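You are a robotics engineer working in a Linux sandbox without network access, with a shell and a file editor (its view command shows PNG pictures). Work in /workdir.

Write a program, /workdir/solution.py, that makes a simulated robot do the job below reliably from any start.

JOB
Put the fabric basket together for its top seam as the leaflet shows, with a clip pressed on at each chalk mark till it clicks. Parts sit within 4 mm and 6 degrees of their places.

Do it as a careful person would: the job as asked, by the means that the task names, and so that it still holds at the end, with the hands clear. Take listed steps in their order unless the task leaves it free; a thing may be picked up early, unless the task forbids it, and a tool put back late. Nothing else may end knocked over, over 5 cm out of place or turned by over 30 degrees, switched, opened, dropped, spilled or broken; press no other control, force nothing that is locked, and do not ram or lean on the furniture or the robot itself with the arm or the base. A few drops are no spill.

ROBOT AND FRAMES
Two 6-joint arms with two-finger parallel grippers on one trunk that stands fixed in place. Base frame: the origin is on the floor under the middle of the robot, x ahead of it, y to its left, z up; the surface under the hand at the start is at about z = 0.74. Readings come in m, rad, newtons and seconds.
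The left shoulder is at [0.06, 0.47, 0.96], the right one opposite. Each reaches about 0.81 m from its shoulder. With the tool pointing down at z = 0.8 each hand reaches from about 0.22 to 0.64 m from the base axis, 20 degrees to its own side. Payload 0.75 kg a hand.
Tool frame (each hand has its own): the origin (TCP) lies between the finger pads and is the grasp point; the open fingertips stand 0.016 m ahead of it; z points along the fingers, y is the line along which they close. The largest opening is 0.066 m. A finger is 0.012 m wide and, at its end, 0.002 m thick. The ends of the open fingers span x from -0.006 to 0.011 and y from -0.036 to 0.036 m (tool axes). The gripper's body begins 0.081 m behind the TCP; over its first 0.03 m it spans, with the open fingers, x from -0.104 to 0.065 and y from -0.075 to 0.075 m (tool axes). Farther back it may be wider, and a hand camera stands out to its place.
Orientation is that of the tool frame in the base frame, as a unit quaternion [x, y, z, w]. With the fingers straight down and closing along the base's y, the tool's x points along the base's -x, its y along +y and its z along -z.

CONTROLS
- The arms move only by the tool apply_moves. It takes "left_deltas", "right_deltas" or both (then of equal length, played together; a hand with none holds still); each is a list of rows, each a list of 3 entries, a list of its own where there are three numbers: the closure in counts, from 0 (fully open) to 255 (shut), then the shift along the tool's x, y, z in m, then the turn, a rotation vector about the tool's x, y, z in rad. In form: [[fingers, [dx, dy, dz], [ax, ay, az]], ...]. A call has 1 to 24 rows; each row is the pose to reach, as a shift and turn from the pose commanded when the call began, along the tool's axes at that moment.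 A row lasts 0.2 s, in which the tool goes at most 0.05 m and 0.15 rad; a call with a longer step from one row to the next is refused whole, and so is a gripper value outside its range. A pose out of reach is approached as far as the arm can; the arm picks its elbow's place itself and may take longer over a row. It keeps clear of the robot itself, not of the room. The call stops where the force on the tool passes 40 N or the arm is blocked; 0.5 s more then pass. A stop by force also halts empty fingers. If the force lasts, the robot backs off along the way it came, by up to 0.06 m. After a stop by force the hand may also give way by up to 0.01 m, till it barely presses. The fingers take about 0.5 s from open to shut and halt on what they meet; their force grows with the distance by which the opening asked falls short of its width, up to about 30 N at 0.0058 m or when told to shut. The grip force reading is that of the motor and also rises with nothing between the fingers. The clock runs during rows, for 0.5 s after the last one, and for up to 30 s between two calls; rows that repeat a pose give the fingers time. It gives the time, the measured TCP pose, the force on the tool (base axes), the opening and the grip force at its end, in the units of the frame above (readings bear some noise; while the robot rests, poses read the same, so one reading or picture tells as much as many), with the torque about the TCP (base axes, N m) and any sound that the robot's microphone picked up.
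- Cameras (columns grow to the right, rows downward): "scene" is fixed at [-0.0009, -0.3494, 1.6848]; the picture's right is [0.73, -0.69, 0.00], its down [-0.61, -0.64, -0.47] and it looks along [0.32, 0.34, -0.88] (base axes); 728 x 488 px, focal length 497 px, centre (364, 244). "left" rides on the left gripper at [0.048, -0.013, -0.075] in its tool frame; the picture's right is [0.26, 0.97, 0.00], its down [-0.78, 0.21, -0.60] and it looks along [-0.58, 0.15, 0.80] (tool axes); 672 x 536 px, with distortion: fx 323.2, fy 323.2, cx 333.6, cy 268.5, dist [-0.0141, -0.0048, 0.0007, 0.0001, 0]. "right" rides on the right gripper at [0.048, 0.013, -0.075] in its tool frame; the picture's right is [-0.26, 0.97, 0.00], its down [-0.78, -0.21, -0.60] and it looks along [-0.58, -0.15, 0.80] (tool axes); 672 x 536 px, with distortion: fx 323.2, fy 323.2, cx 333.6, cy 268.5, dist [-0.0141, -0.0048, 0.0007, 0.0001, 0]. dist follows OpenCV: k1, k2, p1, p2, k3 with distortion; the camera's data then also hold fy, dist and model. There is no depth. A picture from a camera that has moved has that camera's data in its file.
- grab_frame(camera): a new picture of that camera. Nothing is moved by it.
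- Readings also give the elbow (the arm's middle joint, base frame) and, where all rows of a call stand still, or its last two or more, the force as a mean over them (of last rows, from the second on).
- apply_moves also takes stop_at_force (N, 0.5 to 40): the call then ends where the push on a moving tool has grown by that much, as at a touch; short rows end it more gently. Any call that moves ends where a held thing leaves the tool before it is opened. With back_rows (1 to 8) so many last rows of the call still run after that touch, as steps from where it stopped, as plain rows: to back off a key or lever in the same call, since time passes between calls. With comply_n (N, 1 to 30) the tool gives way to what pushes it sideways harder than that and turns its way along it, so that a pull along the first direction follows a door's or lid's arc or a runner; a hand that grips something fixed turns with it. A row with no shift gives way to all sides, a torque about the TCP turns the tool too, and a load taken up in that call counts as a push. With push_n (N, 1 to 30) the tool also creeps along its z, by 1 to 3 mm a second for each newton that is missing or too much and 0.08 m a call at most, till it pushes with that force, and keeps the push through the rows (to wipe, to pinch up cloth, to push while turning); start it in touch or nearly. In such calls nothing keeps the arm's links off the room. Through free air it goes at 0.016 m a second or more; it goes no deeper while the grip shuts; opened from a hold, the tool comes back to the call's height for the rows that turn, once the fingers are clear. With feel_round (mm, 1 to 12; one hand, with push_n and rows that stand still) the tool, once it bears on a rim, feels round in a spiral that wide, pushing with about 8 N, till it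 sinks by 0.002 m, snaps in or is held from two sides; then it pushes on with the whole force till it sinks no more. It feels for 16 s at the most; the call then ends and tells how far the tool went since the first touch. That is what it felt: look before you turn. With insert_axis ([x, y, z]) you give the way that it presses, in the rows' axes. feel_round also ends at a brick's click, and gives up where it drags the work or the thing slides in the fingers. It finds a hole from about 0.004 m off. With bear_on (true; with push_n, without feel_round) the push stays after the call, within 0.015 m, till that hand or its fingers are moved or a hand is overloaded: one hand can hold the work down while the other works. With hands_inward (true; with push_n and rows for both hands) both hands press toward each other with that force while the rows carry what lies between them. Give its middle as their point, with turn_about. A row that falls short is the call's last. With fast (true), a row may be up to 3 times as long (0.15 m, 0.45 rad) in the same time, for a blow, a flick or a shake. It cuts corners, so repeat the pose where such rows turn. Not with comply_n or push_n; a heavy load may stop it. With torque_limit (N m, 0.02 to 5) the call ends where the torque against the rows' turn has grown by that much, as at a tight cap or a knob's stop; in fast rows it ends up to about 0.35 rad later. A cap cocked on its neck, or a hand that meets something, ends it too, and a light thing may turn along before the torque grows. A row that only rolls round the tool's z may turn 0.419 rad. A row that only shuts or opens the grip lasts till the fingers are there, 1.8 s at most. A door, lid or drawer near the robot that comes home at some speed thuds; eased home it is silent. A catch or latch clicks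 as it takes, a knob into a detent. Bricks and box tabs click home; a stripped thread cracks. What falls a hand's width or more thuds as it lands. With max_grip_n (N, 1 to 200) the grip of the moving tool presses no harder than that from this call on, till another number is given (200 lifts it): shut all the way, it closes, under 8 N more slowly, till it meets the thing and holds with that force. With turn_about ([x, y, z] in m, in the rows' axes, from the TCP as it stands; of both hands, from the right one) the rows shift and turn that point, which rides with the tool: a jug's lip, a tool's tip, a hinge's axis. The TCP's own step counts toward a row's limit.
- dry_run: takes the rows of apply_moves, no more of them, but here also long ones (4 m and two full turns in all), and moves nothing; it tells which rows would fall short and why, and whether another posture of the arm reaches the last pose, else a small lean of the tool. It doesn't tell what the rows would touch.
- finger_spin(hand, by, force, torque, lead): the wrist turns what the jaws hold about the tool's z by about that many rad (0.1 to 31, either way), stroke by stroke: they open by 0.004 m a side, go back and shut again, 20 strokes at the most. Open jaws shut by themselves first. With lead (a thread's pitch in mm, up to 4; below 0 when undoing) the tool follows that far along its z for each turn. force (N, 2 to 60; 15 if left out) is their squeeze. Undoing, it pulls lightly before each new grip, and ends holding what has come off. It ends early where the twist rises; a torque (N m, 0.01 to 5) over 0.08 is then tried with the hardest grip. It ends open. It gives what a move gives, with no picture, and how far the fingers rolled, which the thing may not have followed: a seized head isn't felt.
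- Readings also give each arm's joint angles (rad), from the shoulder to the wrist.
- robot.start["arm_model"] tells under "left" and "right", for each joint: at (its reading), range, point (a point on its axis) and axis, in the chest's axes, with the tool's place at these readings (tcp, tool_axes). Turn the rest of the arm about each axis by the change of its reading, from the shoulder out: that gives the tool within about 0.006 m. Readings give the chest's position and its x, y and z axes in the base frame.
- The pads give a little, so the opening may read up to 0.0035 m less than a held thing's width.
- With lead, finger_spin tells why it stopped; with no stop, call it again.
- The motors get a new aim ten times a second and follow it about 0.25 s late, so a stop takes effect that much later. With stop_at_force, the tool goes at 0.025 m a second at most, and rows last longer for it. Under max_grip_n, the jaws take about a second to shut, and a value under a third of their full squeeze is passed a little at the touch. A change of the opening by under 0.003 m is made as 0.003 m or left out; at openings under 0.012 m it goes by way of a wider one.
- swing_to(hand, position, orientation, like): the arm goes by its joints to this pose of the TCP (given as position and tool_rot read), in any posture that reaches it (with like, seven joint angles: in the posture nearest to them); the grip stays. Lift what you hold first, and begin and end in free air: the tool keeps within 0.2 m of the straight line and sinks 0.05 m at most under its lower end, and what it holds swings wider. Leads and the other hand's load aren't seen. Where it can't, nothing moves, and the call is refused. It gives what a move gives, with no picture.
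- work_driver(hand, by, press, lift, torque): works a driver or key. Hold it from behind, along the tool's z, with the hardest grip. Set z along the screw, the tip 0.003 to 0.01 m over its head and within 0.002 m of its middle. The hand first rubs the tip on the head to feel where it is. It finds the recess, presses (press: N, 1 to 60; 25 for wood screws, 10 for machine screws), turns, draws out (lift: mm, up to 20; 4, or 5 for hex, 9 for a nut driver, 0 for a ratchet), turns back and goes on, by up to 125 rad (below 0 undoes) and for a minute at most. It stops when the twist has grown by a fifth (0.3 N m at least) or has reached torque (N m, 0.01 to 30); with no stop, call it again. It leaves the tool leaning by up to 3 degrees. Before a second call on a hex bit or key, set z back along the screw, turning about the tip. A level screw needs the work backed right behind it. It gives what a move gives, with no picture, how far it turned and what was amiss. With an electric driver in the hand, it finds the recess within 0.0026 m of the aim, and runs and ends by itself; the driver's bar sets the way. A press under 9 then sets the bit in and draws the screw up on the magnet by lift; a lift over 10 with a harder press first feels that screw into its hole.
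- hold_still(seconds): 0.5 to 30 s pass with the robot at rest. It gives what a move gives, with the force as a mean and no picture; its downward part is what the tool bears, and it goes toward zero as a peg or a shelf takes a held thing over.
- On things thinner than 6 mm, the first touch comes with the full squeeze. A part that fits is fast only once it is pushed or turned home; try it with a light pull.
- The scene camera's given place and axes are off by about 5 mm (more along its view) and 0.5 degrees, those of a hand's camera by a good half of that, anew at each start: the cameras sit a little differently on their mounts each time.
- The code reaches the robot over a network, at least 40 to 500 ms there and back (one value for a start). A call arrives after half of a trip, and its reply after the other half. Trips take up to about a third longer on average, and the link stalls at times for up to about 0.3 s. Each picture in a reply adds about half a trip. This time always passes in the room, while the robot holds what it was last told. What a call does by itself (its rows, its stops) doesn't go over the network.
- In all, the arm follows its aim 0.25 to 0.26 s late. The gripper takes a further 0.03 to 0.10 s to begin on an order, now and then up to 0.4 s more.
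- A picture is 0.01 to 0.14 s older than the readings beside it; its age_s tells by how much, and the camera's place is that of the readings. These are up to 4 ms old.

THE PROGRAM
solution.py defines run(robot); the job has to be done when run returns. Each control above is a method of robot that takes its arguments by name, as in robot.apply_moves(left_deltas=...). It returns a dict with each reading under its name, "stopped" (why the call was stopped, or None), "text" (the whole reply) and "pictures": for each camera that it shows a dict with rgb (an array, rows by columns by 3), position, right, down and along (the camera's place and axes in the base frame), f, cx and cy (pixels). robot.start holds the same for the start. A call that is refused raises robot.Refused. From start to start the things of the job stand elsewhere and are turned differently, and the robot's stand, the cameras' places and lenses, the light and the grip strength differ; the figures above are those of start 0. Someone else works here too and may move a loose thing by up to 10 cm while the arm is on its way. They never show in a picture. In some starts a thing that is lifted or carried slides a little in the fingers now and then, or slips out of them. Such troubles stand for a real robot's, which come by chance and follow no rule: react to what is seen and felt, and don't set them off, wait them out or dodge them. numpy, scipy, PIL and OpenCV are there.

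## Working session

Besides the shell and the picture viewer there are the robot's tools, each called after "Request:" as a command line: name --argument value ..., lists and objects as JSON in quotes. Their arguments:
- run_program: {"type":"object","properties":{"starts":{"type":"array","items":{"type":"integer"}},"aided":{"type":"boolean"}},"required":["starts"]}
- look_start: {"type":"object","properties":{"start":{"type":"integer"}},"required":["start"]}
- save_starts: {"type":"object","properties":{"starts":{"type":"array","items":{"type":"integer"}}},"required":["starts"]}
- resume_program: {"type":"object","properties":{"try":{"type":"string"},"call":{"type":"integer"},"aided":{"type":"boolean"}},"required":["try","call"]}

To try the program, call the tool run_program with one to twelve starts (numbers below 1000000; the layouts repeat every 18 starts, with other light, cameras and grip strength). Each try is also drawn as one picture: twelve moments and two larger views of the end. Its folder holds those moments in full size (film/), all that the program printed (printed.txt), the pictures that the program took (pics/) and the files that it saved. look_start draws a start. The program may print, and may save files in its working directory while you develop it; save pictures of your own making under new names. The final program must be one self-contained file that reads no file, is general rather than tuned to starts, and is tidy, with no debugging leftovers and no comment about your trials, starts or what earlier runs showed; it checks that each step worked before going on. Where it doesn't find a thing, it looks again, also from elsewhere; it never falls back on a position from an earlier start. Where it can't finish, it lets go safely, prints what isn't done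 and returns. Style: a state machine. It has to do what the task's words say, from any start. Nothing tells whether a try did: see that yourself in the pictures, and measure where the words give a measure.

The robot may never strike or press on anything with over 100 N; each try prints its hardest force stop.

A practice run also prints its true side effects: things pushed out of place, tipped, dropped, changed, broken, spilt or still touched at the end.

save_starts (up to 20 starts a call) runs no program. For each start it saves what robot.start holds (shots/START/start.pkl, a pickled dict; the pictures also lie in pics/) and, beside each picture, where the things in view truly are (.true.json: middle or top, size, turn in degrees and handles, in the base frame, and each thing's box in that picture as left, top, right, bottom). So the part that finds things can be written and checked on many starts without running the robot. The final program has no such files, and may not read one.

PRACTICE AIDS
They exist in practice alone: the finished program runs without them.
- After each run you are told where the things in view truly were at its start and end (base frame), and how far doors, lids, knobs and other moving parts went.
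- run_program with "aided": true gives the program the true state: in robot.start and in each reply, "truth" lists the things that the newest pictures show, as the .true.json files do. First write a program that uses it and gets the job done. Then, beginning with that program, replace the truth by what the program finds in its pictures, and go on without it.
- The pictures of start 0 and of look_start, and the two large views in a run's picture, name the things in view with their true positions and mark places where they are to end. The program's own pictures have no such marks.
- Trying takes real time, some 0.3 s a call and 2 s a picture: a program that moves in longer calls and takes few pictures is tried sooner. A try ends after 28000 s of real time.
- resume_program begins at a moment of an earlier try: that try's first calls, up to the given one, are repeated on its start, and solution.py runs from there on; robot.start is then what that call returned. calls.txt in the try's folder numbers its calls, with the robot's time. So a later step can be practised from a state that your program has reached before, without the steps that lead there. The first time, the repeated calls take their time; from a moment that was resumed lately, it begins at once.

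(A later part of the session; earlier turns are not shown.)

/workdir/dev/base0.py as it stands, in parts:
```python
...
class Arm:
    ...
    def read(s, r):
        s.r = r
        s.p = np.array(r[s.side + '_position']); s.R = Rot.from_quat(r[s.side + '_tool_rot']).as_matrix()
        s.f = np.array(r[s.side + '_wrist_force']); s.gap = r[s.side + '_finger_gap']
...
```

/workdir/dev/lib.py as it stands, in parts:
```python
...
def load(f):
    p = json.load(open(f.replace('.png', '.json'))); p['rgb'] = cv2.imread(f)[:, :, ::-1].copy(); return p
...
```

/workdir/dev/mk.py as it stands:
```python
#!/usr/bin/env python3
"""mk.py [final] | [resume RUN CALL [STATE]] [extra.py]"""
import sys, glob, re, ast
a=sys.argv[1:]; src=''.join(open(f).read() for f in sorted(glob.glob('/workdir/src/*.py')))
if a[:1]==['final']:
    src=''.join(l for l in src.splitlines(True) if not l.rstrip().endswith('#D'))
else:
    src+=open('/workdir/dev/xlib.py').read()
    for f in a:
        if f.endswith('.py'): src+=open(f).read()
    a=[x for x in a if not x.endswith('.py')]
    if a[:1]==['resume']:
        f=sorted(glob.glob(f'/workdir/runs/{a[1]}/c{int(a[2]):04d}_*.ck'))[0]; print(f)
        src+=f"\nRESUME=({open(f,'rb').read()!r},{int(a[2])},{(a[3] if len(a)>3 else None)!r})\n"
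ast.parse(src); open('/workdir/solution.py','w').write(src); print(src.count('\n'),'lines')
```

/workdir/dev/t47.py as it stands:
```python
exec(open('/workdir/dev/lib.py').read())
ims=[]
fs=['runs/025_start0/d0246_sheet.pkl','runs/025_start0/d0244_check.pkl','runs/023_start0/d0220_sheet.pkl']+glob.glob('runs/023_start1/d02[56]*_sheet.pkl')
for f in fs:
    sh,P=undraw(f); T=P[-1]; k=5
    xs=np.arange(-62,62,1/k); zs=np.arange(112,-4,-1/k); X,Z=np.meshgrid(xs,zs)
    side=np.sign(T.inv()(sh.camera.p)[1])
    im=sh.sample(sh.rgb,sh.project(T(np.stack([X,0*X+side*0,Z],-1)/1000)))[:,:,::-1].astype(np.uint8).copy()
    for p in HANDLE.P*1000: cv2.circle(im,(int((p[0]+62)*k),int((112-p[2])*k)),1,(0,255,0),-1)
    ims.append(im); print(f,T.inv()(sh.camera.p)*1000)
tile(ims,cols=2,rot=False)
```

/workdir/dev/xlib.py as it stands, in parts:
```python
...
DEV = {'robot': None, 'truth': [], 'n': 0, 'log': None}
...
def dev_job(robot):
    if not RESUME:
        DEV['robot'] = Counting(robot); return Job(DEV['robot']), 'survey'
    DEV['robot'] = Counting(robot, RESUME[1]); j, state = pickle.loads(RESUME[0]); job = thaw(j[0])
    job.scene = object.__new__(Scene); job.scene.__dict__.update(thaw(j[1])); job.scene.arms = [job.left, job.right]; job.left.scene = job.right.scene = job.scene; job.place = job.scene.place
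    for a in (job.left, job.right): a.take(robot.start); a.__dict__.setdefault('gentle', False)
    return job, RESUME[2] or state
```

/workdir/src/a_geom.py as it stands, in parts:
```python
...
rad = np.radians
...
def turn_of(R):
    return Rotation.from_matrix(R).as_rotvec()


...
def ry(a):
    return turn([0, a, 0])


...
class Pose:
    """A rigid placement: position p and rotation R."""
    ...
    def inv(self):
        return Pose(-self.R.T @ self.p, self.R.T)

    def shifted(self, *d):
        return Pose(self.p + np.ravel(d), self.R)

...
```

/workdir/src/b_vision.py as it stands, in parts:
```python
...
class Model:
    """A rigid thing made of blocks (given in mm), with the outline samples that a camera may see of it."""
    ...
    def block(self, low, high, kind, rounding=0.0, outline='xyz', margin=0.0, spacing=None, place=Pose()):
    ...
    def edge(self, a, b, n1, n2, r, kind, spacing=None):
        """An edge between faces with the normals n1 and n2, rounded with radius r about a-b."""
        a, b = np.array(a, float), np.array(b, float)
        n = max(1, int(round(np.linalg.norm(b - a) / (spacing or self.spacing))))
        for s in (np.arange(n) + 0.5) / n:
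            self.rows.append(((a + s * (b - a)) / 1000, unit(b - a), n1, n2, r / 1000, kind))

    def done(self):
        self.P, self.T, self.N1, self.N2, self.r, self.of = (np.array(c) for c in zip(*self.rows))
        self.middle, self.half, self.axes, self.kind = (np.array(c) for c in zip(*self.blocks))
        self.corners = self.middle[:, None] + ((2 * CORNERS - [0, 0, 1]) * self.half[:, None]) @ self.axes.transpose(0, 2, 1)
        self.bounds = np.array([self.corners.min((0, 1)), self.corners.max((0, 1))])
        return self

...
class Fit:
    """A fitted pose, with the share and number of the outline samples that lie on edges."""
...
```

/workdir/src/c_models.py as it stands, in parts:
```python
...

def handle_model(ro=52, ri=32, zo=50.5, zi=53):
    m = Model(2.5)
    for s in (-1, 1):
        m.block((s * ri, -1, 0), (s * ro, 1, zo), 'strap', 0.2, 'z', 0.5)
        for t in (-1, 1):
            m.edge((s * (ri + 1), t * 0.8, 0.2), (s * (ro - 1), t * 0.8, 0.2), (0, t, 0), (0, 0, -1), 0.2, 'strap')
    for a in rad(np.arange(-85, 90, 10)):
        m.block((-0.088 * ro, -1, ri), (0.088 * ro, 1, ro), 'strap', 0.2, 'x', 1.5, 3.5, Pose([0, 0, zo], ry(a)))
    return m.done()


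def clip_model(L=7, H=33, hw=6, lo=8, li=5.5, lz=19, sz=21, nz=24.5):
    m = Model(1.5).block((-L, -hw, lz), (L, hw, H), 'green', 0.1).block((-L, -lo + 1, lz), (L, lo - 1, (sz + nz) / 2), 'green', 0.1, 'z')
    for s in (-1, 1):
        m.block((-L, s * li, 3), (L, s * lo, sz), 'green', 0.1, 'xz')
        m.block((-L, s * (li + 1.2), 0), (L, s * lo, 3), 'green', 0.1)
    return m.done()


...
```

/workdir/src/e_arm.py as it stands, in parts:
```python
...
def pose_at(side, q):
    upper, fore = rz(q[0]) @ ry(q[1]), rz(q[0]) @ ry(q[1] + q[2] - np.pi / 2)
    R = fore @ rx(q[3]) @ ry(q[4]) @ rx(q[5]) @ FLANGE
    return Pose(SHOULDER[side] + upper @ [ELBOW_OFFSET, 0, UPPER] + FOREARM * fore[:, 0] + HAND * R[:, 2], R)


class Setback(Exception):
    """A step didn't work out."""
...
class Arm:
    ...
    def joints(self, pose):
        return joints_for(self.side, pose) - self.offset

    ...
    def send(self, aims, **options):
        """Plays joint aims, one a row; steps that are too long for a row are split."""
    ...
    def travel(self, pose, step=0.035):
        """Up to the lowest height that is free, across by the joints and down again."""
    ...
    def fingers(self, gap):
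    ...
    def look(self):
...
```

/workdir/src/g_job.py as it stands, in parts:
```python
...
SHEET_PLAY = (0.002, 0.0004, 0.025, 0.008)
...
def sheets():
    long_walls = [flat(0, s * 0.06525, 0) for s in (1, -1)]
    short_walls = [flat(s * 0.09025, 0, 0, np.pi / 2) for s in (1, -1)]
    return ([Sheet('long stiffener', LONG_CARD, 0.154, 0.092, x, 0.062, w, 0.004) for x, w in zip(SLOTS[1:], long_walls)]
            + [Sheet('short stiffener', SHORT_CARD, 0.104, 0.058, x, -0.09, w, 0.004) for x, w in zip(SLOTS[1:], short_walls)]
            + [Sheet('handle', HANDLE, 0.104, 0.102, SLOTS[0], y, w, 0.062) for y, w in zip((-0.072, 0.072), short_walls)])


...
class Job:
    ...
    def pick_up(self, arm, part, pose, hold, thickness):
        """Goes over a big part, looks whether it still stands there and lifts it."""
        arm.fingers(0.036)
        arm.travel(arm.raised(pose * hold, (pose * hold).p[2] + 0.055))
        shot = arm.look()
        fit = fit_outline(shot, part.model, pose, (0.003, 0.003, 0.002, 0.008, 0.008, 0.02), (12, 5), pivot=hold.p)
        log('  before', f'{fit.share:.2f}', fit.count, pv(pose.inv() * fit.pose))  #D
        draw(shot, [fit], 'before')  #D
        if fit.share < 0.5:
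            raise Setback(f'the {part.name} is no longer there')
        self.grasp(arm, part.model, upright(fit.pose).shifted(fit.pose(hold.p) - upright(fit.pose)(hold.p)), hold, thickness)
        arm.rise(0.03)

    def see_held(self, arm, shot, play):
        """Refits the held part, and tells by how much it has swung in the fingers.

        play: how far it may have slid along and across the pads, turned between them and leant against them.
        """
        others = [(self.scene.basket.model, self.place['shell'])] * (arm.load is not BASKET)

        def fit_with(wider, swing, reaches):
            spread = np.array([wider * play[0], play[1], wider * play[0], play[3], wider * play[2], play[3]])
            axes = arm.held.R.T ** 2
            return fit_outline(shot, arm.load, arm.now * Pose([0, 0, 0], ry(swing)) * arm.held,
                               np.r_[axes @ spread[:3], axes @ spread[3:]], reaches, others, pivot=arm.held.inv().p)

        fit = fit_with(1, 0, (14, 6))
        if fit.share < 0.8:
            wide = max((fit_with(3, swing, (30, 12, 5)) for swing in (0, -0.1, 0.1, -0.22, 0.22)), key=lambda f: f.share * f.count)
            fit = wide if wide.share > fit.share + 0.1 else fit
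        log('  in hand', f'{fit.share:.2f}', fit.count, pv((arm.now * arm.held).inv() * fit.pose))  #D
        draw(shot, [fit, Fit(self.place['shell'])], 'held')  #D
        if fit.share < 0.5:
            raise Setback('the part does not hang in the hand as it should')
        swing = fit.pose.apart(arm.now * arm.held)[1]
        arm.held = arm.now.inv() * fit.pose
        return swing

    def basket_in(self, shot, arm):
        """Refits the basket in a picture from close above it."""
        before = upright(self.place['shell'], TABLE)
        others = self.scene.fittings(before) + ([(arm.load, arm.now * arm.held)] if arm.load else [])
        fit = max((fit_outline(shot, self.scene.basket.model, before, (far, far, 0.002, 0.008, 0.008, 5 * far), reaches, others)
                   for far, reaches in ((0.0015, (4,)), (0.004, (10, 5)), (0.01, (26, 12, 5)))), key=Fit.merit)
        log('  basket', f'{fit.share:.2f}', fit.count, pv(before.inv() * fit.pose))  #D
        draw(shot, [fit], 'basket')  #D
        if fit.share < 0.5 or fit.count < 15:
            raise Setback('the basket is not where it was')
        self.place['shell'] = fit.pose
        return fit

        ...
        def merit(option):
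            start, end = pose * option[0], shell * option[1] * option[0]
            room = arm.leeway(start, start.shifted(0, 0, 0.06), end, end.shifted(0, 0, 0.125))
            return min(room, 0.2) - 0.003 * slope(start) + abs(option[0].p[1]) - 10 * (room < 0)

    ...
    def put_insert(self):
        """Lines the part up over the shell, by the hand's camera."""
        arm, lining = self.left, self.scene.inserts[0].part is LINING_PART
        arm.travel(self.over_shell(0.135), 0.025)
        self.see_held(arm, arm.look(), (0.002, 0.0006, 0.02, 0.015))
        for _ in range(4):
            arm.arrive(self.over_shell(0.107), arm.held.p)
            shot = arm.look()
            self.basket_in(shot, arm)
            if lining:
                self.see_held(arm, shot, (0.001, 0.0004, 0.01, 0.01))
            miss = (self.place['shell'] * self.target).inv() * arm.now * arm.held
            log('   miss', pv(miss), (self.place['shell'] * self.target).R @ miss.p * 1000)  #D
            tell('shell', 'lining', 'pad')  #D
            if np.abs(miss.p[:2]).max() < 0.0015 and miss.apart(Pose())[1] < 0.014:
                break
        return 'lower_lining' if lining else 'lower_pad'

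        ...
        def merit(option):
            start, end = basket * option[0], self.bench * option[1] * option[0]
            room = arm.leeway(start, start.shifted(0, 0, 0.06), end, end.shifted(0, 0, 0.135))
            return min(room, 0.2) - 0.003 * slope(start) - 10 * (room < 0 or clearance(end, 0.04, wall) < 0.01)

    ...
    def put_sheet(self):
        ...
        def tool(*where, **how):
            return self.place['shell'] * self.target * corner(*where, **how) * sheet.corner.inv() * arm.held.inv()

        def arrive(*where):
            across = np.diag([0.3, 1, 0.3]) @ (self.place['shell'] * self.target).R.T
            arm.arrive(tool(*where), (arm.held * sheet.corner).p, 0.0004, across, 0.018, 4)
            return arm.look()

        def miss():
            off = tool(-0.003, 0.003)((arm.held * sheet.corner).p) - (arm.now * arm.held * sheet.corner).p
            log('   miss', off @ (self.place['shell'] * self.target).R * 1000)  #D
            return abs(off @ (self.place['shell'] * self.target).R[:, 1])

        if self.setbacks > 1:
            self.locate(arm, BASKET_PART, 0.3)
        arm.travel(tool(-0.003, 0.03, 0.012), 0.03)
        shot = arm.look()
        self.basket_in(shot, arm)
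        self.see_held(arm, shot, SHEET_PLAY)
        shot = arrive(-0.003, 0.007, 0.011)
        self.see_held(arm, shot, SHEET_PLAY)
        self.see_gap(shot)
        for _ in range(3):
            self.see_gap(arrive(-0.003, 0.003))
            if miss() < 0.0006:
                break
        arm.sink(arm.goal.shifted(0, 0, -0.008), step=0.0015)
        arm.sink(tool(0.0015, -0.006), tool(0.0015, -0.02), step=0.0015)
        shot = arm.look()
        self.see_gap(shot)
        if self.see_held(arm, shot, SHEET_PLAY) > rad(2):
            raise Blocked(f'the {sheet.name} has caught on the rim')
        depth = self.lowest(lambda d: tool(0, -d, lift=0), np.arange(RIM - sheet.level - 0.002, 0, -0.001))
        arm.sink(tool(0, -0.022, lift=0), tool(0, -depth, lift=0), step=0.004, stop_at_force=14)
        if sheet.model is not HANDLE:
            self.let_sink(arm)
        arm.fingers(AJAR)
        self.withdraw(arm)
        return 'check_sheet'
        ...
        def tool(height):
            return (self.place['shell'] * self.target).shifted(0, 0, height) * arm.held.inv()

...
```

View /workdir/v/a.png

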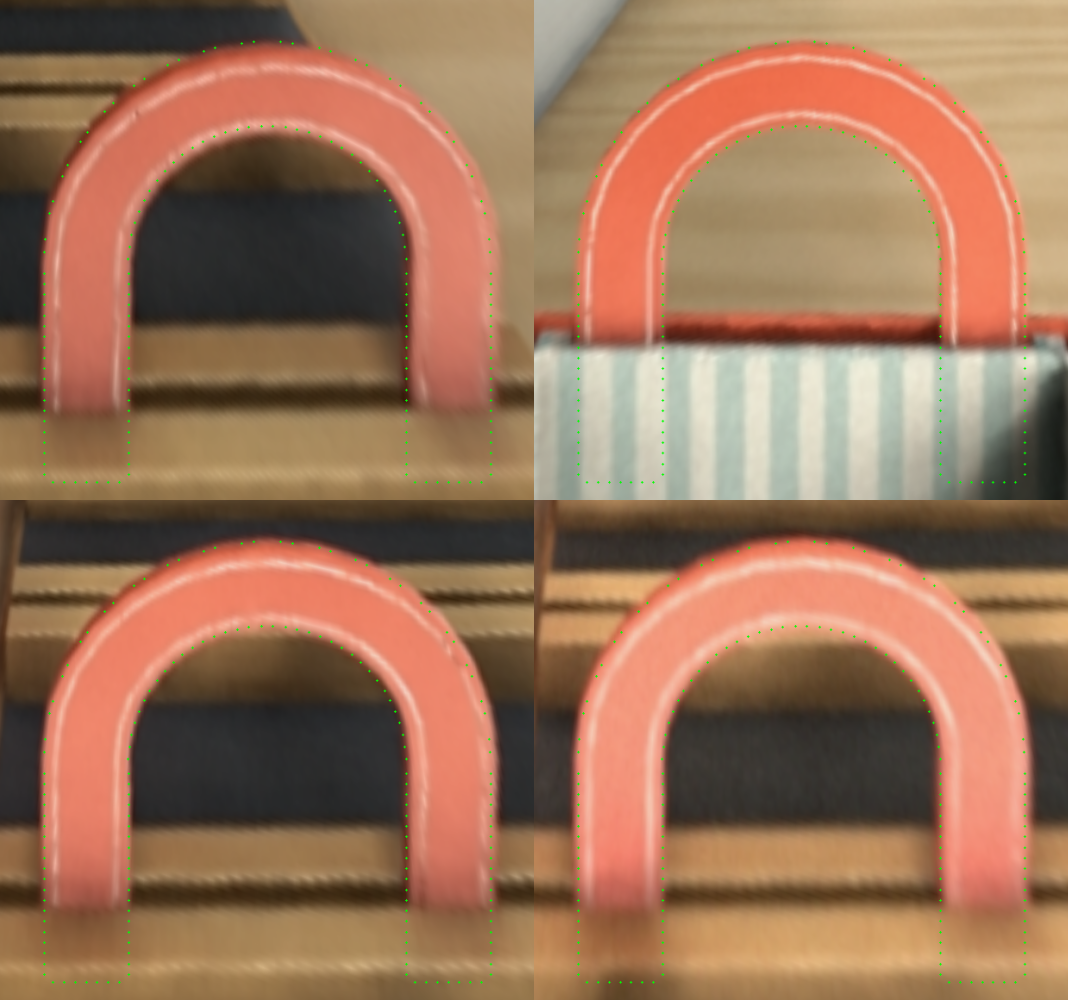

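```bash
cd /workdir && python3 - <<'E'
s=open('src/c_models.py').read()
a=s.index("def handle_model("); b=s.index("def clip_model(")
s=s[:a]+'''def handle_model():
    m = Model(2.5)
    for s in (-1, 1):
        m.block((s * 32, -1, 0), (s * 52, 1, 52), 'strap', 0.2, 'z', 0.5)
        for t in (-1, 1):
            m.edge((s * 33, t * 0.8, 0.2), (s * 51, t * 0.8, 0.2), (0, t, 0), (0, 0, -1), 0.2, 'strap')
    for a in rad(np.arange(-85, 90, 10)):
        m.block((-4.6, -1, 32), (4.6, 1, 52), 'strap', 0.2, 'x', 1.5, 3.5, Pose([0, 0, 52], ry(a)))
    return m.done()


'''+s[b:]
open('src/c_models.py','w').write(s)
s=open('src/g_job.py').read()
s=s.replace("HANDLE, 0.104, 0.102,","HANDLE, 0.104, 0.104,")
s=s.replace('''    def see_held(self, arm, shot, play):
        """Refits the held part, and tells by how much it has swung in the fingers.

        play: how far it may have slid along and across the pads, turned between them and leant against them.
''','''    def see_held(self, arm, shot, play, plain=True):
        """Refits the held part, and tells by how much it has swung in the fingers.

        play: how far it may have slid along and across the pads, turned between them and leant against them.
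        plain: the part has to be plain to see; in other pictures a weak fit is passed over.
''')
s=s.replace("""key=lambda f: f.share * f.count)
            fit = wide if wide.share > fit.share + 0.1 else fit
""","""key=Fit.merit)
            fit = wide if wide.share > 0.75 and wide.merit() > fit.merit() + 8 else fit
""")
s=s.replace("""        if fit.share < 0.5:
            raise Setback('the part does not hang in the hand as it should')
""","""        if not plain and fit.share < 0.8:
            return 0.0
        if fit.share < 0.55:
            raise Setback('the part does not hang in the hand as it should')
""")
s=s.replace("self.see_held(arm, shot, (0.001, 0.0004, 0.01, 0.01))","self.see_held(arm, shot, (0.001, 0.0004, 0.01, 0.01), False)")
s=s.replace("""        arm.travel(tool(-0.003, 0.03, 0.012), 0.03)
        shot = arm.look()
        self.basket_in(shot, arm)
        self.see_held(arm, shot, SHEET_PLAY)
        shot = arrive(-0.003, 0.007, 0.011)
        self.see_held(arm, shot, SHEET_PLAY)
""","""        inward = np.sign(self.target.inv().p[1])
        arm.travel(tool(-0.003, 0.02, 0.04 * inward), 0.03)
        shot = arm.look()
        self.basket_in(shot, arm)
        self.see_held(arm, shot, SHEET_PLAY)
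        shot = arrive(-0.003, 0.007, 0.011)
        self.see_held(arm, shot, SHEET_PLAY, False)
""")
s=s.replace("if self.see_held(arm, shot, SHEET_PLAY) > rad(2):","if self.see_held(arm, shot, SHEET_PLAY, False) > rad(2):")
open('src/g_job.py','w').write(s)
E
python3 dev/t47.py >/dev/null; python3 dev/mk.py resume 023_start0 242
```

```text
/workdir/runs/023_start0/c0242_check_sheet.ck
1898 lines
```

Request:
resume_program --try "023_start0" --call 242 --aided true

```text
start 0: the program ran to its end; ended at 746 s after 171 calls; force stops 0; side effects: none; picture: runs/026_start0/film.png
truly, at the start (base frame, m): basket shell middle [0.435, 0.065, 0.79], turned -92.0 degrees; striped lining middle [0.47, 0.367, 0.796], turned -99.0 degrees; base pad middle [0.322, 0.39, 0.765], turned -99.0 degrees; long stiffener middle [0.523, -0.148, 0.794], turned -90.0 degrees; short stiffener middle [0.522, -0.3, 0.777], turned -90.0 degrees; basket handle middle [0.419, -0.138, 0.8], turned -90.0 degrees; long stiffener middle [0.473, -0.148, 0.794], turned -90.0 degrees; short stiffener middle [0.472, -0.3, 0.777], turned -90.0 degrees; basket handle middle [0.419, -0.282, 0.8], turned -90.0 degrees; binding clip middle [0.325, 0.012, 0.749], turned -173.0 degrees; binding clip middle [0.335, -0.157, 0.764], turned 87.0 degrees; binding clip middle [0.359, -0.24, 0.769], turned -90.0 degrees; binding clip middle [0.367, -0.354, 0.764], turned 47.0 degrees; binding clip middle [0.245, -0.09, 0.756], turned -21.0 degrees; binding clip middle [0.25, -0.223, 0.756], turned 94.0 degrees; binding clip middle [0.279, -0.244, 0.764], turned -5.0 degrees
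truly, at the end (base frame, m): basket shell middle [0.451, -0.472, 0.79], turned 179.0 degrees; striped lining middle [0.451, -0.472, 0.792], turned 179.0 degrees; base pad middle [0.451, -0.473, 0.765], turned 179.0 degrees; long stiffener middle [0.451, -0.537, 0.79], turned 179.0 degrees; basket handle middle [0.363, -0.47, 0.854], turned -91.0 degrees; long stiffener middle [0.454, -0.407, 0.79], turned -1.0 degrees; basket handle middle [0.541, -0.473, 0.854], turned -91.0 degrees; binding clip middle [0.325, 0.012, 0.749], turned -173.0 degrees; binding clip middle [0.334, -0.186, 0.755], turned -85.0 degrees; binding clip middle [0.471, -0.538, 0.838], turned 178.0 degrees; binding clip middle [0.387, -0.536, 0.838], turned -1.0 degrees; binding clip middle [0.245, -0.09, 0.756], turned -21.0 degrees; binding clip middle [0.248, -0.223, 0.756], turned 91.0 degrees; binding clip middle [0.513, -0.539, 0.838], turned 179.0 degrees; binding clip middle [0.429, -0.537, 0.838], turned 178.0 degrees; basket parts board middle [0.418, -0.24, 0.756], turned -78.0 degrees
Setback in take_clip: there is no clip at this spot
Setback in take_clip: there is no clip at this spot
Setback in take_clip: there is no clip at this spot
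Setback in take_clip: there is no clip at this spot
Setback in find_clips: stopped in row 6 (right hand): the arm was blocked (upper arm on something outside); the commanded pose is now the measured one
Setback in take_clip: there is no room to take this clip
Not done: clip, clip, clip, clip
```

```bash
cd /workdir; grep -v stroke runs/026_start0/log.txt | sed 's/  */ /g' | cut -c1-190 | sed -n '/STATE take_clip/,$p' | grep -v TRUE
```

```text
[268] STATE take_clip t=489
[268] STATE find_clips t=489
[270] locate rack 0 0.97 299 [ 400.36 -218.13 740.4 ] yaw -1.5 lean [ 0.14 -0.05]
[272] spots [[357.0, -253.0], [245.0, -95.0], [332.0, -164.0], [325.0, 2.0]]
[274] spots [[357.0, -253.0], [245.0, -95.0], [332.0, -164.0], [325.0, 2.0], [275.0, -371.0], [246.0, -227.0], [272.0, -248.0], [359.0, -360.0]]
[274] STATE take_clip t=497
[279] match [('upright', 48, 8, 0.87), ('upright', 51, 0, 0.84), ('upright', 39, 0, 0.8), ('upright', 68, 0, 0.79), ('upright', 23, 0, 0.76), ('upright', 81, 0, 0.76)]
[279] clip upright [ 349.21 -362.26 748. ] yaw 48.0 lean [0. 0.] 0.87
[279] grip 26 [ 5.73 0. 40.74] rot [ -0. -170. -0.] 10 10
[282] before [ 355.21 -358.76 748. ] yaw 48.0 lean [0. 0.] 0.86
[285] grasp [ 5.73 0. 40.74] rot [ -0. -170. -0.] [-0.77 -0.04 0.04] rot [-0.07 0.08 0.17] 0.0109
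[286] STATE carry_clip t=522
[287] in hand 0.87 36 [1.49 0.02 0.8 ] rot [-0.13 -3.17 -0.01]
[287] STATE press_clip t=522
[289] in hand 0.85 37 [-0.25 -0.07 0.13] rot [-0.17 0.68 0.01]
[289] basket 0.72 57 [-0.07 1.29 0.21] rot [-0.17 -0.12 -0.01]
[289] miss [ 0.97 -3.23 42. ] rot [-0.35 0.62 -0.14]
[292] in hand 0.87 37 [-0.11 -0.07 -0.05] rot [-0.3 0.28 0.08]
[292] basket 0.65 42 [-0.29 -0.01 -0.02] rot [-0.01 -0.06 -0.02]
[292] miss [ 0.12 0.25 23.09] rot [-0.42 -0.07 -0.08]
[293] sink [ 0.66 0.26 -0.3 ] [-2.52 -3.17 1.12] [1.9 0. 3.7]
[294] down [0.19 0.17 2.4 ] [1.1 0.6 9.7]
[295] ## None snap
[295] press 14 [0.27 0.21 0.9 ] [ 0. 0. 20.8] snap
[298] STATE take_clip t=540
[304] match [('upright', 154, 0, 0.9), ('upright', 156, 0, 0.9), ('upright', 144, 0, 0.84), ('upright', -9, 0, 0.76), ('on its head', 149, 0, 0.65), ('on its head', 63, 0, 0.62)]
[304] clip upright [ 270.7 -372.31 740. ] yaw 154.5 lean [0. 0.] 0.90
[304] grip 41 [ 3. 0. 41.5] rot [ 0. 180. 0.] 0 0
[307] before [ 271.7 -370.31 740. ] yaw 154.5 lean [0. 0.] 0.86
[310] grasp [ 3. 0. 41.5] rot [ 0. 180. 0.] [-0.22 -0.71 -0.32] rot [-0.06 0.23 0.2 ] 0.0109
[311] STATE carry_clip t=565
[312] in hand 0.83 49 [-0.03 -0.2 2.56] rot [-0.6 -0.17 -0.06]
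[312] STATE press_clip t=565
[315] in hand 0.86 57 [-0.04 0.14 -0.23] rot [ 0.31 -0.08 0.14]
[315] basket 0.78 54 [-0.26 -0.03 0.02] rot [-0.02 0.02 -0.02]
[315] miss [ 0.35 -0.38 42.66] rot [ 0.53 -0.34 -0.22]
[317] in hand 0.86 47 [-0.08 0.24 0.22] rot [ 0.4 -0.03 0.07]
[317] basket 0.76 28 [ 0.01 0.12 -0.12] rot [-0.08 0.01 -0.12]
[317] miss [-0.24 0.48 23.41] rot [ 0.69 -0.15 -0.04]
[318] sink [-0.23 0.62 -0.08] [0.66 0.99 0.48] [ 0.7 -0.7 3.1]
[319] down [0.42 0.27 2.93] [-2.2 -1. 13.5]
[320] ## None snap
[320] press 14 [0.02 0. 1.54] [-2. 0. 22.] snap
[323] STATE take_clip t=586
[328] match [('upright', 88, 13, 0.92), ('upright', 96, 13, 0.89), ('upright', 84, 13, 0.89), ('upright', 61, 13, 0.83), ('upright', 120, 13, 0.82), ('upright', 54, 13, 0.8)]
[328] clip upright [ 350.05 -246.83 753. ] yaw 88.5 lean [0. 0.] 0.92
[328] grip 63 [ 3. 0. 41.5] rot [ 0. 180. 0.] 0 0
[331] before [ 350.55 -245.33 753. ] yaw 88.5 lean [0. 0.] 0.87
[334] grasp [ 3. 0. 41.5] rot [ 0. 180. 0.] [0.23 0.32 0.86] rot [-0.19 0. -0.23] 0.0109
[335] STATE carry_clip t=608
[336] in hand 0.82 53 [-0.47 0. -0.74] rot [0.4 0.11 0.14]
[336] STATE press_clip t=608
[338] in hand 0.88 54 [-0.14 0. -0.03] rot [0.06 0.16 0.12]
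[338] basket 0.70 38 [ 0.65 -0.1 0.02] rot [-0.11 0.05 0.1 ]
[338] miss [-2.87 -2.22 40.73] rot [-0.21 0.32 -0.44]
[340] in hand 0.87 37 [ 0.24 -0.26 -0.27] rot [-0.53 -0.22 0.03]
[340] basket 0.73 22 [0.21 0.08 0.6 ] rot [-0.01 -0.01 0.33]
[340] miss [-0.43 -0.8 21.35] rot [-0.56 -0.3 -0.64]
[341] sink [-0.57 0.12 -0.4 ] [ 0.59 -3.21 -8.48] [1.1 0.3 3.7]
[342] down [-0.43 -0.05 0.91] [ 0.7 -0.5 6.5]
[343] ## None snap
[343] press 14 [-0.36 -0.41 -0.59] [-2.7 -0.2 17.3] snap
[346] STATE take_clip t=625
[351] match [('upright', -6, 8, 0.9), ('upright', 174, 8, 0.9), ('upright', 6, 8, 0.83), ('upright', 159, 8, 0.83), ('on its head', 168, 8, 0.72), ('upright', 84, 8, 0.67)]
[351] clip upright [ 269.44 -250.52 748. ] yaw 174.0 lean [0. 0.] 0.90
[351] grip 30 [ 3. 0. 41.5] rot [ 0. 180. 0.] 0 0
[354] before [ 268.94 -248.02 748. ] yaw 174.0 lean [0. 0.] 0.78
[357] grasp [ 3. 0. 41.5] rot [ 0. 180. 0.] [-0.24 -0.36 -0.02] rot [-0.01 -0.07 -0.02] 0.0109
[358] STATE carry_clip t=647
[359] in hand 0.83 50 [ 0.12 -0.03 -0.28] rot [-0.06 -0.26 -0.11]
[359] STATE press_clip t=647
[362] in hand 0.87 40 [ 0.05 -0.04 0.01] rot [-0.19 0.21 -0.01]
[362] basket 0.82 65 [ 0.07 -0.55 -0.19] rot [-0.11 -0.02 -0.16]
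[362] miss [-1.51 -1.17 42.13] rot [-0.19 0.54 -0.35]
[366] in hand 0.87 40 [-0.05 0.06 0.02] rot [0.2 0.07 0.04]
[366] basket 0.84 49 [-0.38 0.81 0.66] rot [-0.05 -0.06 -0.1 ]
[366] miss [ 0.55 -0.47 22.37] rot [0.11 0.08 0.36]
[367] sink [-0.09 -0.44 -0.34] [-1.57 1.3 9.22] [1.2 0.4 3.3]
[368] down [ 0.45 -0.13 0.84] [ 1.2 -0.2 3.5]
[369] ## None snap
[369] press 14 [ 0.76 -0.03 -0.92] [ 2.6 -0.4 16. ] snap
[372] STATE take_clip t=672
[378] match [('on its side', -177, 8, 0.53), ('upright', 6, 0, 0.5), ('on its side', -174, 8, 0.56), ('upright', 6, 0, 0.5), ('on its side', 8, 8, 0.49), ('on a leg', 96, 8, 0.56)]
[378] clip on a leg [ 254.89 -226.74 748. ] yaw 96.0 lean [0. 0.] 0.56
[378] SETBACK in take_clip: there is no clip at this spot
[378] STATE recover t=680
[379] STATE take_clip t=682
[383] match [('upright', -9, 8, 0.04), ('upright', 6, 8, 0.04), ('upright', 28, 8, 0.04), ('upright', 43, 8, 0.04), ('upright', 58, 8, 0.04), ('upright', 75, 8, 0.04)]
[383] clip upright [ 323.42 -179.37 748. ] yaw 58.5 lean [0. 0.] 0.04
[383] SETBACK in take_clip: there is no clip at this spot
[383] STATE recover t=691
[384] STATE take_clip t=693
[388] match [('upright', -4, 8, 0.0), ('on its side', 78, 8, 0.0), ('on a leg', 55, 0, 0.0), ('on its side', -78, 0, 0.0), ('on a leg', 39, 0, 0.0), ('on its side', 178, 0, 0.0)]
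[388] clip upright [257.5 -79.03 748. ] yaw -4.5 lean [0. 0.] 0.00
[388] SETBACK in take_clip: there is no clip at this spot
[388] STATE recover t=699
[389] STATE take_clip t=701
[394] match [('upright', -9, 0, 0.0), ('upright', 6, 0, 0.0), ('upright', 21, 0, 0.0), ('upright', 36, 0, 0.0), ('upright', 51, 0, 0.0), ('upright', 66, 0, 0.0)]
[394] clip upright [306.37 -16.93 740. ] yaw -9.0 lean [0. 0.] 0.00
[394] SETBACK in take_clip: there is no clip at this spot
[394] STATE recover t=712
[396] STATE take_clip t=716
[396] STATE find_clips t=716
[399] locate rack 0 0.84 114 [ 408.96 -219.5 740.26] yaw 10.9 lean [0.34 0.37]
[401] spots [[250.0, -101.0], [333.0, -190.0]]
[403] spots [[250.0, -101.0], [333.0, -190.0]]
[404] ## stopped in row 6 (right hand): the arm was blocked (upper arm on something outside); the commanded pose is now the measured one None
[404] SETBACK in find_clips: stopped in row 6 (right hand): the arm was blocked (upper arm on something outside); the commanded pose is now the measured one
[404] STATE recover t=728
[405] STATE find_clips t=729
[407] locate rack 0 0.80 250 [ 410.5 -221.63 740.53] yaw 11.0 lean [0.26 0.19]
[409] spots [[333.0, -189.0], [248.0, -228.0], [244.0, -94.0], [326.0, 0.0]]
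[409] STATE take_clip t=738
[413] match [('on its side', 93, 8, 0.92), ('on its side', 96, 8, 0.94), ('on a leg', -176, 8, 0.87), ('on a leg', 9, 8, 0.87), ('on a leg', -1, 8, 0.88), ('on a leg', -172, 8, 0.86)]
[413] clip on its side [ 333.19 -191.33 748. ] yaw 96.0 lean [0. 0.] 0.94
[413] SETBACK in take_clip: there is no room to take this clip
[413] STATE give_up t=746
```

View /workdir/runs/026_start0/film.png

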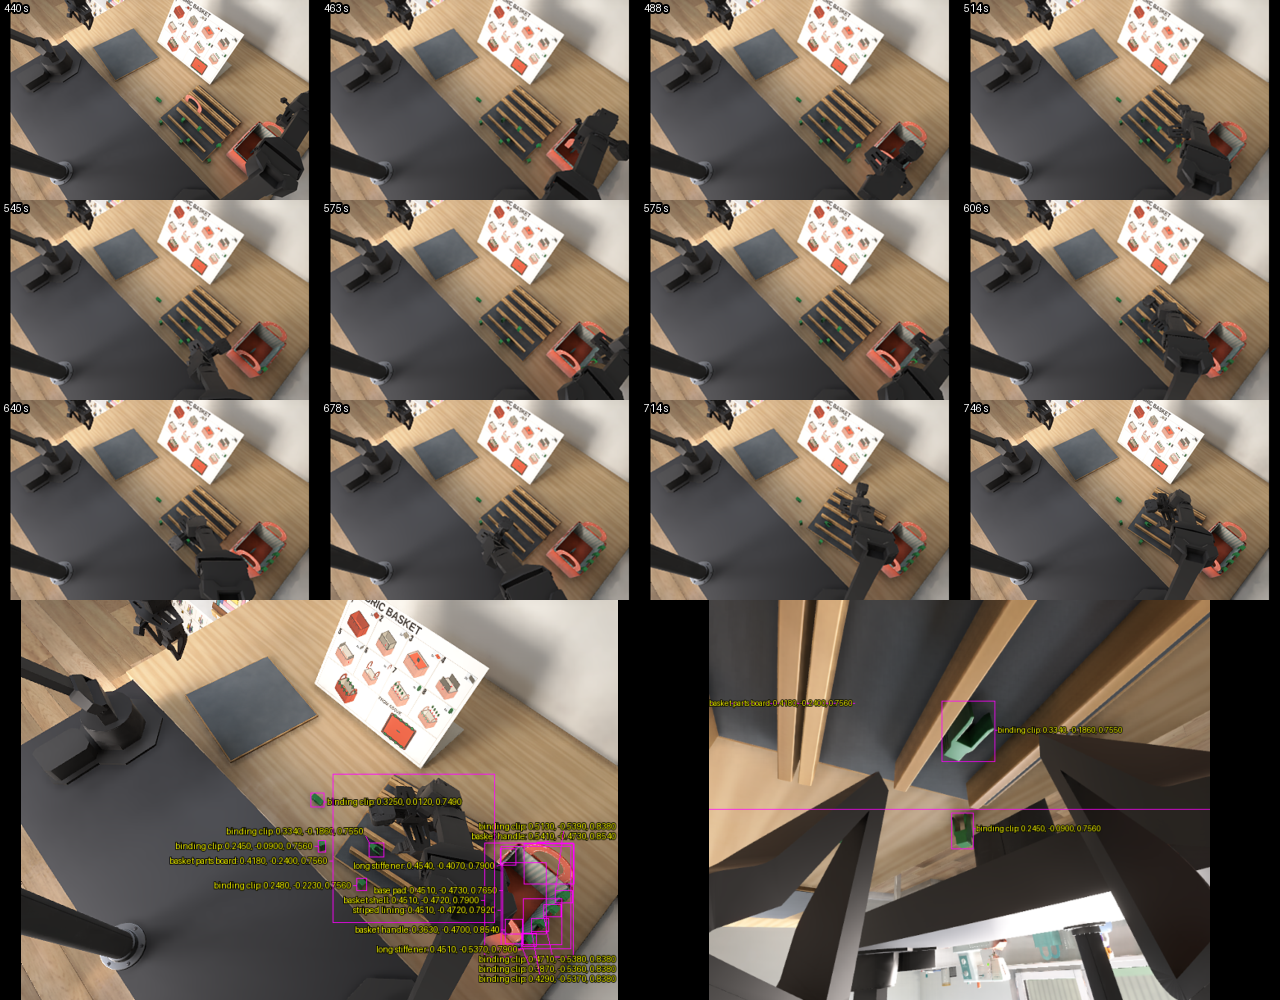

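```bash
cd /workdir && cat > dev/t48.py <<'E'
exec(open('/workdir/dev/lib.py').read())
run,a,b=sys.argv[1],int(sys.argv[2]),int(sys.argv[3])
M=pickle.load(open(f'runs/{run}/moves.pkl','rb'))
for n,side,aims,q,F,grip,want in M:
    if a<=n<=b:
        T=pose_at(side,q); W=pose_at(side,want)
        print(n,side,len(aims)-1,'q',q,'tcp',T.p*1000,'z',T.R[:,2],'x',T.R[:,0],'lag',(T.p-W.p)*1000,'F',F, 'minz',min(pose_at(side,x).p[2] for x in aims).round(3))
E
python3 dev/t48.py 026_start0 370 405 | sed 's/  */ /g'; ls runs/026_start0/ | grep -E "d03[789].*jpg"
```

```text
370 right 3 q [-0.16 0.48 1.55 0.03 1.1 -0.11] tcp [ 517.3 -539.3 863.7] z [ 0.01 0.03 -1. ] x [-1. 0.07 -0.01] lag [ 0.54 0.08 -0.75] F [-0.6 -0.1 6.4] minz 0.848
371 right 2 q [-0.16 0.49 1.55 0.03 1.1 -0.11] tcp [ 516. -539.4 861.7] z [ 0.01 0.03 -1. ] x [-1. 0.07 -0.01] lag [-0.76 -0.02 -2.75] F [1. 0.4 1.5] minz 0.861
372 right 5 q [-0.16 0.44 1.51 0.03 1.19 -0.11] tcp [ 515.4 -539. 894.7] z [ 0. 0.03 -1. ] x [-1. 0.07 -0. ] lag [-1.15 0.07 -5.01] F [ 0.4 0.3 -5.3] minz 0.861
373 right 2 q [-0.16 0.44 1.5 0.03 1.2 -0.11] tcp [ 515.8 -539.3 896.6] z [ 0. 0.03 -1. ] x [-1. 0.07 -0. ] lag [-0.75 -0.23 -3.11] F [-0.1 -0.4 -4.6] minz 0.91
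374 right 19 q [ 1.21 0.08 2.48 -0.66 0.47 1.63] tcp [ 213.2 -225. 814.7] z [ 0.33 0.07 -0.94] x [-0.93 -0.14 -0.33] lag [ 0.31 -1.6 0.01] F [0.7 2. 1.9] minz 0.81
376 right 24 q [ 1.12 0.08 2.49 -0.48 0.46 1.19] tcp [ 217.2 -239.2 809.5] z [ 0.25 0.05 -0.97] x [-0.91 -0.33 -0.25] lag [-32. 13.54 -7.34] F [ 2.5 3.1 -3.7] minz 0.805
377 right 3 q [ 1.12 0.08 2.49 -0.48 0.46 1.19] tcp [ 217.2 -239.3 809.5] z [ 0.25 0.05 -0.97] x [-0.91 -0.33 -0.25] lag [-32. 13.44 -7.34] F [ 1.5 5. -4.2] minz 0.814
379 right 4 q [ 1.1 -0.03 2.46 -0.38 0.59 1.05] tcp [ 221.7 -243.6 839.5] z [ 0.25 0.04 -0.97] x [-0.9 -0.35 -0.25] lag [-26.71 8.83 -8.21] F [-0.5 -1.2 -5. ] minz 0.817
380 right 16 q [ 0.81 0.29 2.17 -0.35 0.75 1.65] tcp [ 316.3 -267.5 802.9] z [ 0.14 -0.19 -0.97] x [-0.82 0.52 -0.22] lag [ 7.9 -96.41 -15.36] F [-4.5 -4.4 0.7] minz 0.816
382 right 19 q [ 0.5 0.12 2.45 0.29 0.35 -0.56] tcp [ 315. -307.9 803.1] z [ 0.15 0.19 -0.97] x [-0.68 -0.69 -0.24] lag [ -33.22 -120.87 -13.92] F [ 5.8 2.7 -4. ] minz 0.81
384 right 4 q [ 0.5 0.01 2.42 0.16 0.5 -0.43] tcp [ 316.3 -310.8 837.6] z [ 0.15 0.17 -0.97] x [-0.68 -0.7 -0.23] lag [ -31.46 -123.89 -9.92] F [ 0.5 -0.4 -4.9] minz 0.816
385 right 10 q [ 0.9 0.37 2.06 -0.37 0.56 1. ] tcp [ 337.4 -185.6 796.7] z [ 0.26 0.02 -0.97] x [-0.95 -0.2 -0.26] lag [ 98.58 -66.33 -19.77] F [-3. -4.3 1. ] minz 0.819
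387 right 13 q [ 0.55 0.45 1.96 0.46 0.72 -1.38] tcp [ 369.2 -213.9 792.5] z [-0.1 0.28 -0.95] x [-0. -0.96 -0.28] lag [ 93.06 -115.06 -24.25] F [-6.5 -2.5 1.8] minz 0.811
389 right 4 q [ 0.55 0.39 1.93 0.4 0.81 -1.31] tcp [ 372.4 -214.1 819.4] z [-0.1 0.27 -0.96] x [-0. -0.96 -0.27] lag [ 96.6 -115.17 -27.72] F [-0.6 0. -4.7] minz 0.815
390 right 24 q [ 0.72 0.76 1.39 -0.31 1.13 1.56] tcp [ 455.2 -194.9 780. ] z [ 0.1 -0.28 -0.95] x [-0.76 0.6 -0.25] lag [ 165.65 -194.77 -34.26] F [-9.1 -6.9 3.1] minz 0.813
391 right 3 q [ 0.74 0.8 1.33 -0.36 1.15 1.77] tcp [ 464. -187.1 780.6] z [ 0.14 -0.31 -0.94] x [-0.63 0.71 -0.32] lag [ 174.45 -186.97 -33.66] F [-13.2 -7.7 7.6] minz 0.813
393 right 19 q [ 0.54 0.53 1.83 -0.03 0.54 0.13] tcp [ 457.4 -233.9 783. ] z [ 0.22 0.11 -0.97] x [-0.88 -0.42 -0.24] lag [ 130.25 -209.85 -34.16] F [ 8.2 5.2 -4.9] minz 0.812
395 right 2 q [ 0.54 0.53 1.83 -0.03 0.54 0.12] tcp [ 457.2 -234.1 783.1] z [ 0.22 0.11 -0.97] x [-0.87 -0.42 -0.24] lag [ 130.05 -210.05 -34.06] F [ 6.5 4.4 -4. ] minz 0.821
396 right 4 q [ 0.54 0.47 1.81 -0.04 0.63 0.07] tcp [ 458.8 -234.9 812.1] z [ 0.21 0.1 -0.97] x [-0.85 -0.46 -0.23] lag [ 132.07 -210.85 -35.38] F [-0.9 -0.3 -4.4] minz 0.821
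397 right 2 q [ 0.54 0.47 1.81 -0.04 0.63 0.07] tcp [ 459.1 -234.7 812.6] z [ 0.21 0.1 -0.97] x [-0.85 -0.46 -0.23] lag [ 132.37 -210.65 -34.88] F [-0.5 0.2 -5.4] minz 0.856
398 right 13 q [ 0.68 -0.13 2.14 -0. 1.23 1.3 ] tcp [ 272.1 -298.2 939. ] z [-0.08 -0.07 -0.99] x [-0.82 0.58 0.02] lag [-55.42 -60.56 -4.63] F [ 5.3 3.5 -1.6] minz 0.856
400 right 14 q [0.6 0.37 1.54 0.04 1.5 0.19] tcp [ 381.5 -243.3 926.7] z [-0.24 -0.12 -0.96] x [-0.89 -0.37 0.27] lag [ 66.75 -127.96 -22.68] F [-7.6 -4. -1.4] minz 0.945
402 right 9 q [ 0.84 -0.32 2.28 0.13 1.4 0.85] tcp [ 172.3 -305.3 955.9] z [-0.24 -0.07 -0.97] x [-0.97 0.05 0.24] lag [-127.01 29.11 5.47] F [3.9 4.9 1.4] minz 0.949
404 right 8 q [ 1.05 -0.61 2.45 0.19 1.45 1.39] tcp [ 97. -332.5 966.4] z [-0.23 -0.03 -0.97] x [-0.9 0.38 0.2 ] lag [-162.19 177.86 15.33] F [-0.3 -0.7 -2.3] minz 0.952
405 right 4 q [ 1.05 -0.61 2.36 0.19 1.56 1.41] tcp [ 97.5 -330.7 994.1] z [-0.24 -0.05 -0.97] x [-0.9 0.37 0.21] lag [ 0.83 2.29 -2.49] F [ 7.4 12.4 -6.5] minz 0.966
d0378_clip.jpg
d0383_clip.jpg
d0388_clip.jpg
d0394_clip.jpg
d0399_rack.jpg
```

```bash
cd /workdir && ls runs/026_start0 | grep -v -E "jpg|pkl|\.ck"; grep -n -E "^ *(37[4-7]|380|13[2-5]|138)\b" runs/026_start0/calls.txt | cut -c1-400; tail -3 runs/026_start0/calls.txt | cut -c1-300; cat > /tmp/t.py <<'E'
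exec(open('/workdir/dev/lib.py').read())
M=pickle.load(open(f'runs/026_start0/moves.pkl','rb'))
for n,side,aims,q,F,grip,want in M:
    if n in (376,377):
        for a in aims: print(n,a,pose_at(side,a).p*1000)
E
python3 /tmp/t.py
```

```text
calls.txt
film
film.png
log.txt
pics
printed.txt
solution.py
132:132 251.5 s apply_moves
133:133 251.5 s grab_frame
134:134 256.0 s apply_moves
135:135 257.2 s apply_moves
138:138 260.9 s apply_moves
374:374 677.5 s apply_moves
375:375 677.6 s grab_frame
376:376 679.5 s apply_moves
377:377 680.2 s apply_moves
380:380 686.2 s apply_moves
411 742.3 s grab_frame
412 746.0 s apply_moves
413 746.0 s grab_frame
376 [ 1.21  0.09  2.5  -0.66  0.46  1.62] [ 209.85 -228.74  810.02]
376 [ 1.21  0.09  2.5  -0.66  0.46  1.62] [ 209.85 -228.74  810.02]
376 [ 1.17  0.08  2.5  -0.6   0.46  1.48] [ 213.05 -233.85  809.86]
376 [ 1.15  0.07  2.5  -0.54  0.46  1.36] [ 213.83 -236.94  810.39]
376 [ 1.13  0.07  2.5  -0.49  0.46  1.23] [ 214.45 -239.83  810.74]
376 [ 1.11  0.07  2.5  -0.43  0.46  1.1 ] [ 214.6  -243.22  809.55]
376 [ 1.09  0.07  2.5  -0.38  0.46  0.97] [ 214.69 -246.25  808.49]
376 [ 1.06  0.06  2.5  -0.32  0.46  0.85] [ 214.75 -248.94  807.58]
376 [ 1.04  0.06  2.5  -0.26  0.46  0.72] [ 214.82 -251.29  806.82]
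376 [ 1.02  0.06  2.51 -0.21  0.46  0.59] [ 214.92 -253.32  806.19]
376 [ 1.    0.06  2.51 -0.15  0.46  0.46] [ 215.1  -255.02  805.72]
376 [ 0.97  0.06  2.51 -0.1   0.46  0.34] [ 215.39 -256.42  805.39]
376 [ 0.95  0.06  2.51 -0.04  0.45  0.21] [ 215.82 -257.53  805.22]
376 [0.93 0.06 2.51 0.02 0.45 0.08] [ 216.41 -258.36  805.19]
376 [ 0.91  0.06  2.51  0.07  0.45 -0.05] [ 217.2  -258.95  805.31]
376 [ 0.88  0.06  2.51  0.13  0.45 -0.17] [ 218.21 -259.31  805.57]
376 [ 0.86  0.06  2.51  0.18  0.45 -0.3 ] [ 219.47 -259.47  805.99]
376 [ 0.84  0.06  2.51  0.24  0.45 -0.43] [ 221.   -259.46  806.54]
376 [ 0.82  0.06  2.52  0.3   0.45 -0.56] [ 222.81 -259.3   807.24]
376 [ 0.8   0.06  2.52  0.35  0.45 -0.68] [ 224.93 -259.03  808.07]
376 [ 0.77  0.06  2.52  0.41  0.45 -0.81] [ 227.37 -258.68  809.04]
376 [ 0.75  0.05  2.52  0.46  0.45 -0.94] [ 230.14 -258.28  810.13]
376 [ 0.73  0.05  2.52  0.52  0.45 -1.07] [ 233.25 -257.86  811.36]
376 [ 0.71  0.05  2.52  0.58  0.45 -1.19] [ 236.7  -257.46  812.71]
376 [ 0.68  0.05  2.52  0.63  0.45 -1.32] [ 240.51 -257.11  814.17]
377 [ 0.68  0.05  2.52  0.63  0.45 -1.32] [ 240.51 -257.11  814.17]
377 [ 0.66  0.05  2.52  0.69  0.45 -1.45] [ 244.66 -256.86  815.75]
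377 [ 0.64  0.05  2.52  0.74  0.45 -1.58] [ 249.16 -256.72  817.43]
377 [ 0.64  0.05  2.52  0.74  0.45 -1.58] [ 249.16 -256.72  817.43]
```

```bash
cd /workdir && cat > dev/x_short.py <<'E'

def run(robot):
    job, _ = dev_job(robot); arm = job.right; R = DEV['robot']
    def show(tag): print(tag, 'q', arm.q, 'aim', arm.aim, 't', R.last['time_s'], '|', R.last['text'][:700].split('time_s')[0], [k for k in R.last if not k.startswith(('left','right'))])
    a = np.array([1.21, 0.09, 2.5, -0.66, 0.46, 1.62]); b = np.array([0.64, 0.05, 2.52, 0.74, 0.45, -1.58])
    top = arm.joints(pose_at('right', a).shifted(0, 0, 0.15))
    arm.send([top]); show('top')
    arm.send([a]); show('a')
    path = [a + (b - a) * i / 25 for i in range(1, 25)]
    back = pose_at('right', a).inv()
    rows = [[0, (back * pose_at('right', q)).p.tolist(), turn_of((back * pose_at('right', q)).R).tolist()] for q in path]
    print(robot.dry_run(right_deltas=rows)['text'])
    arm.send(path); show('b'); print(R.last['text'])
E
python3 dev/mk.py dev/x_short.py
```

```text
1909 lines
```

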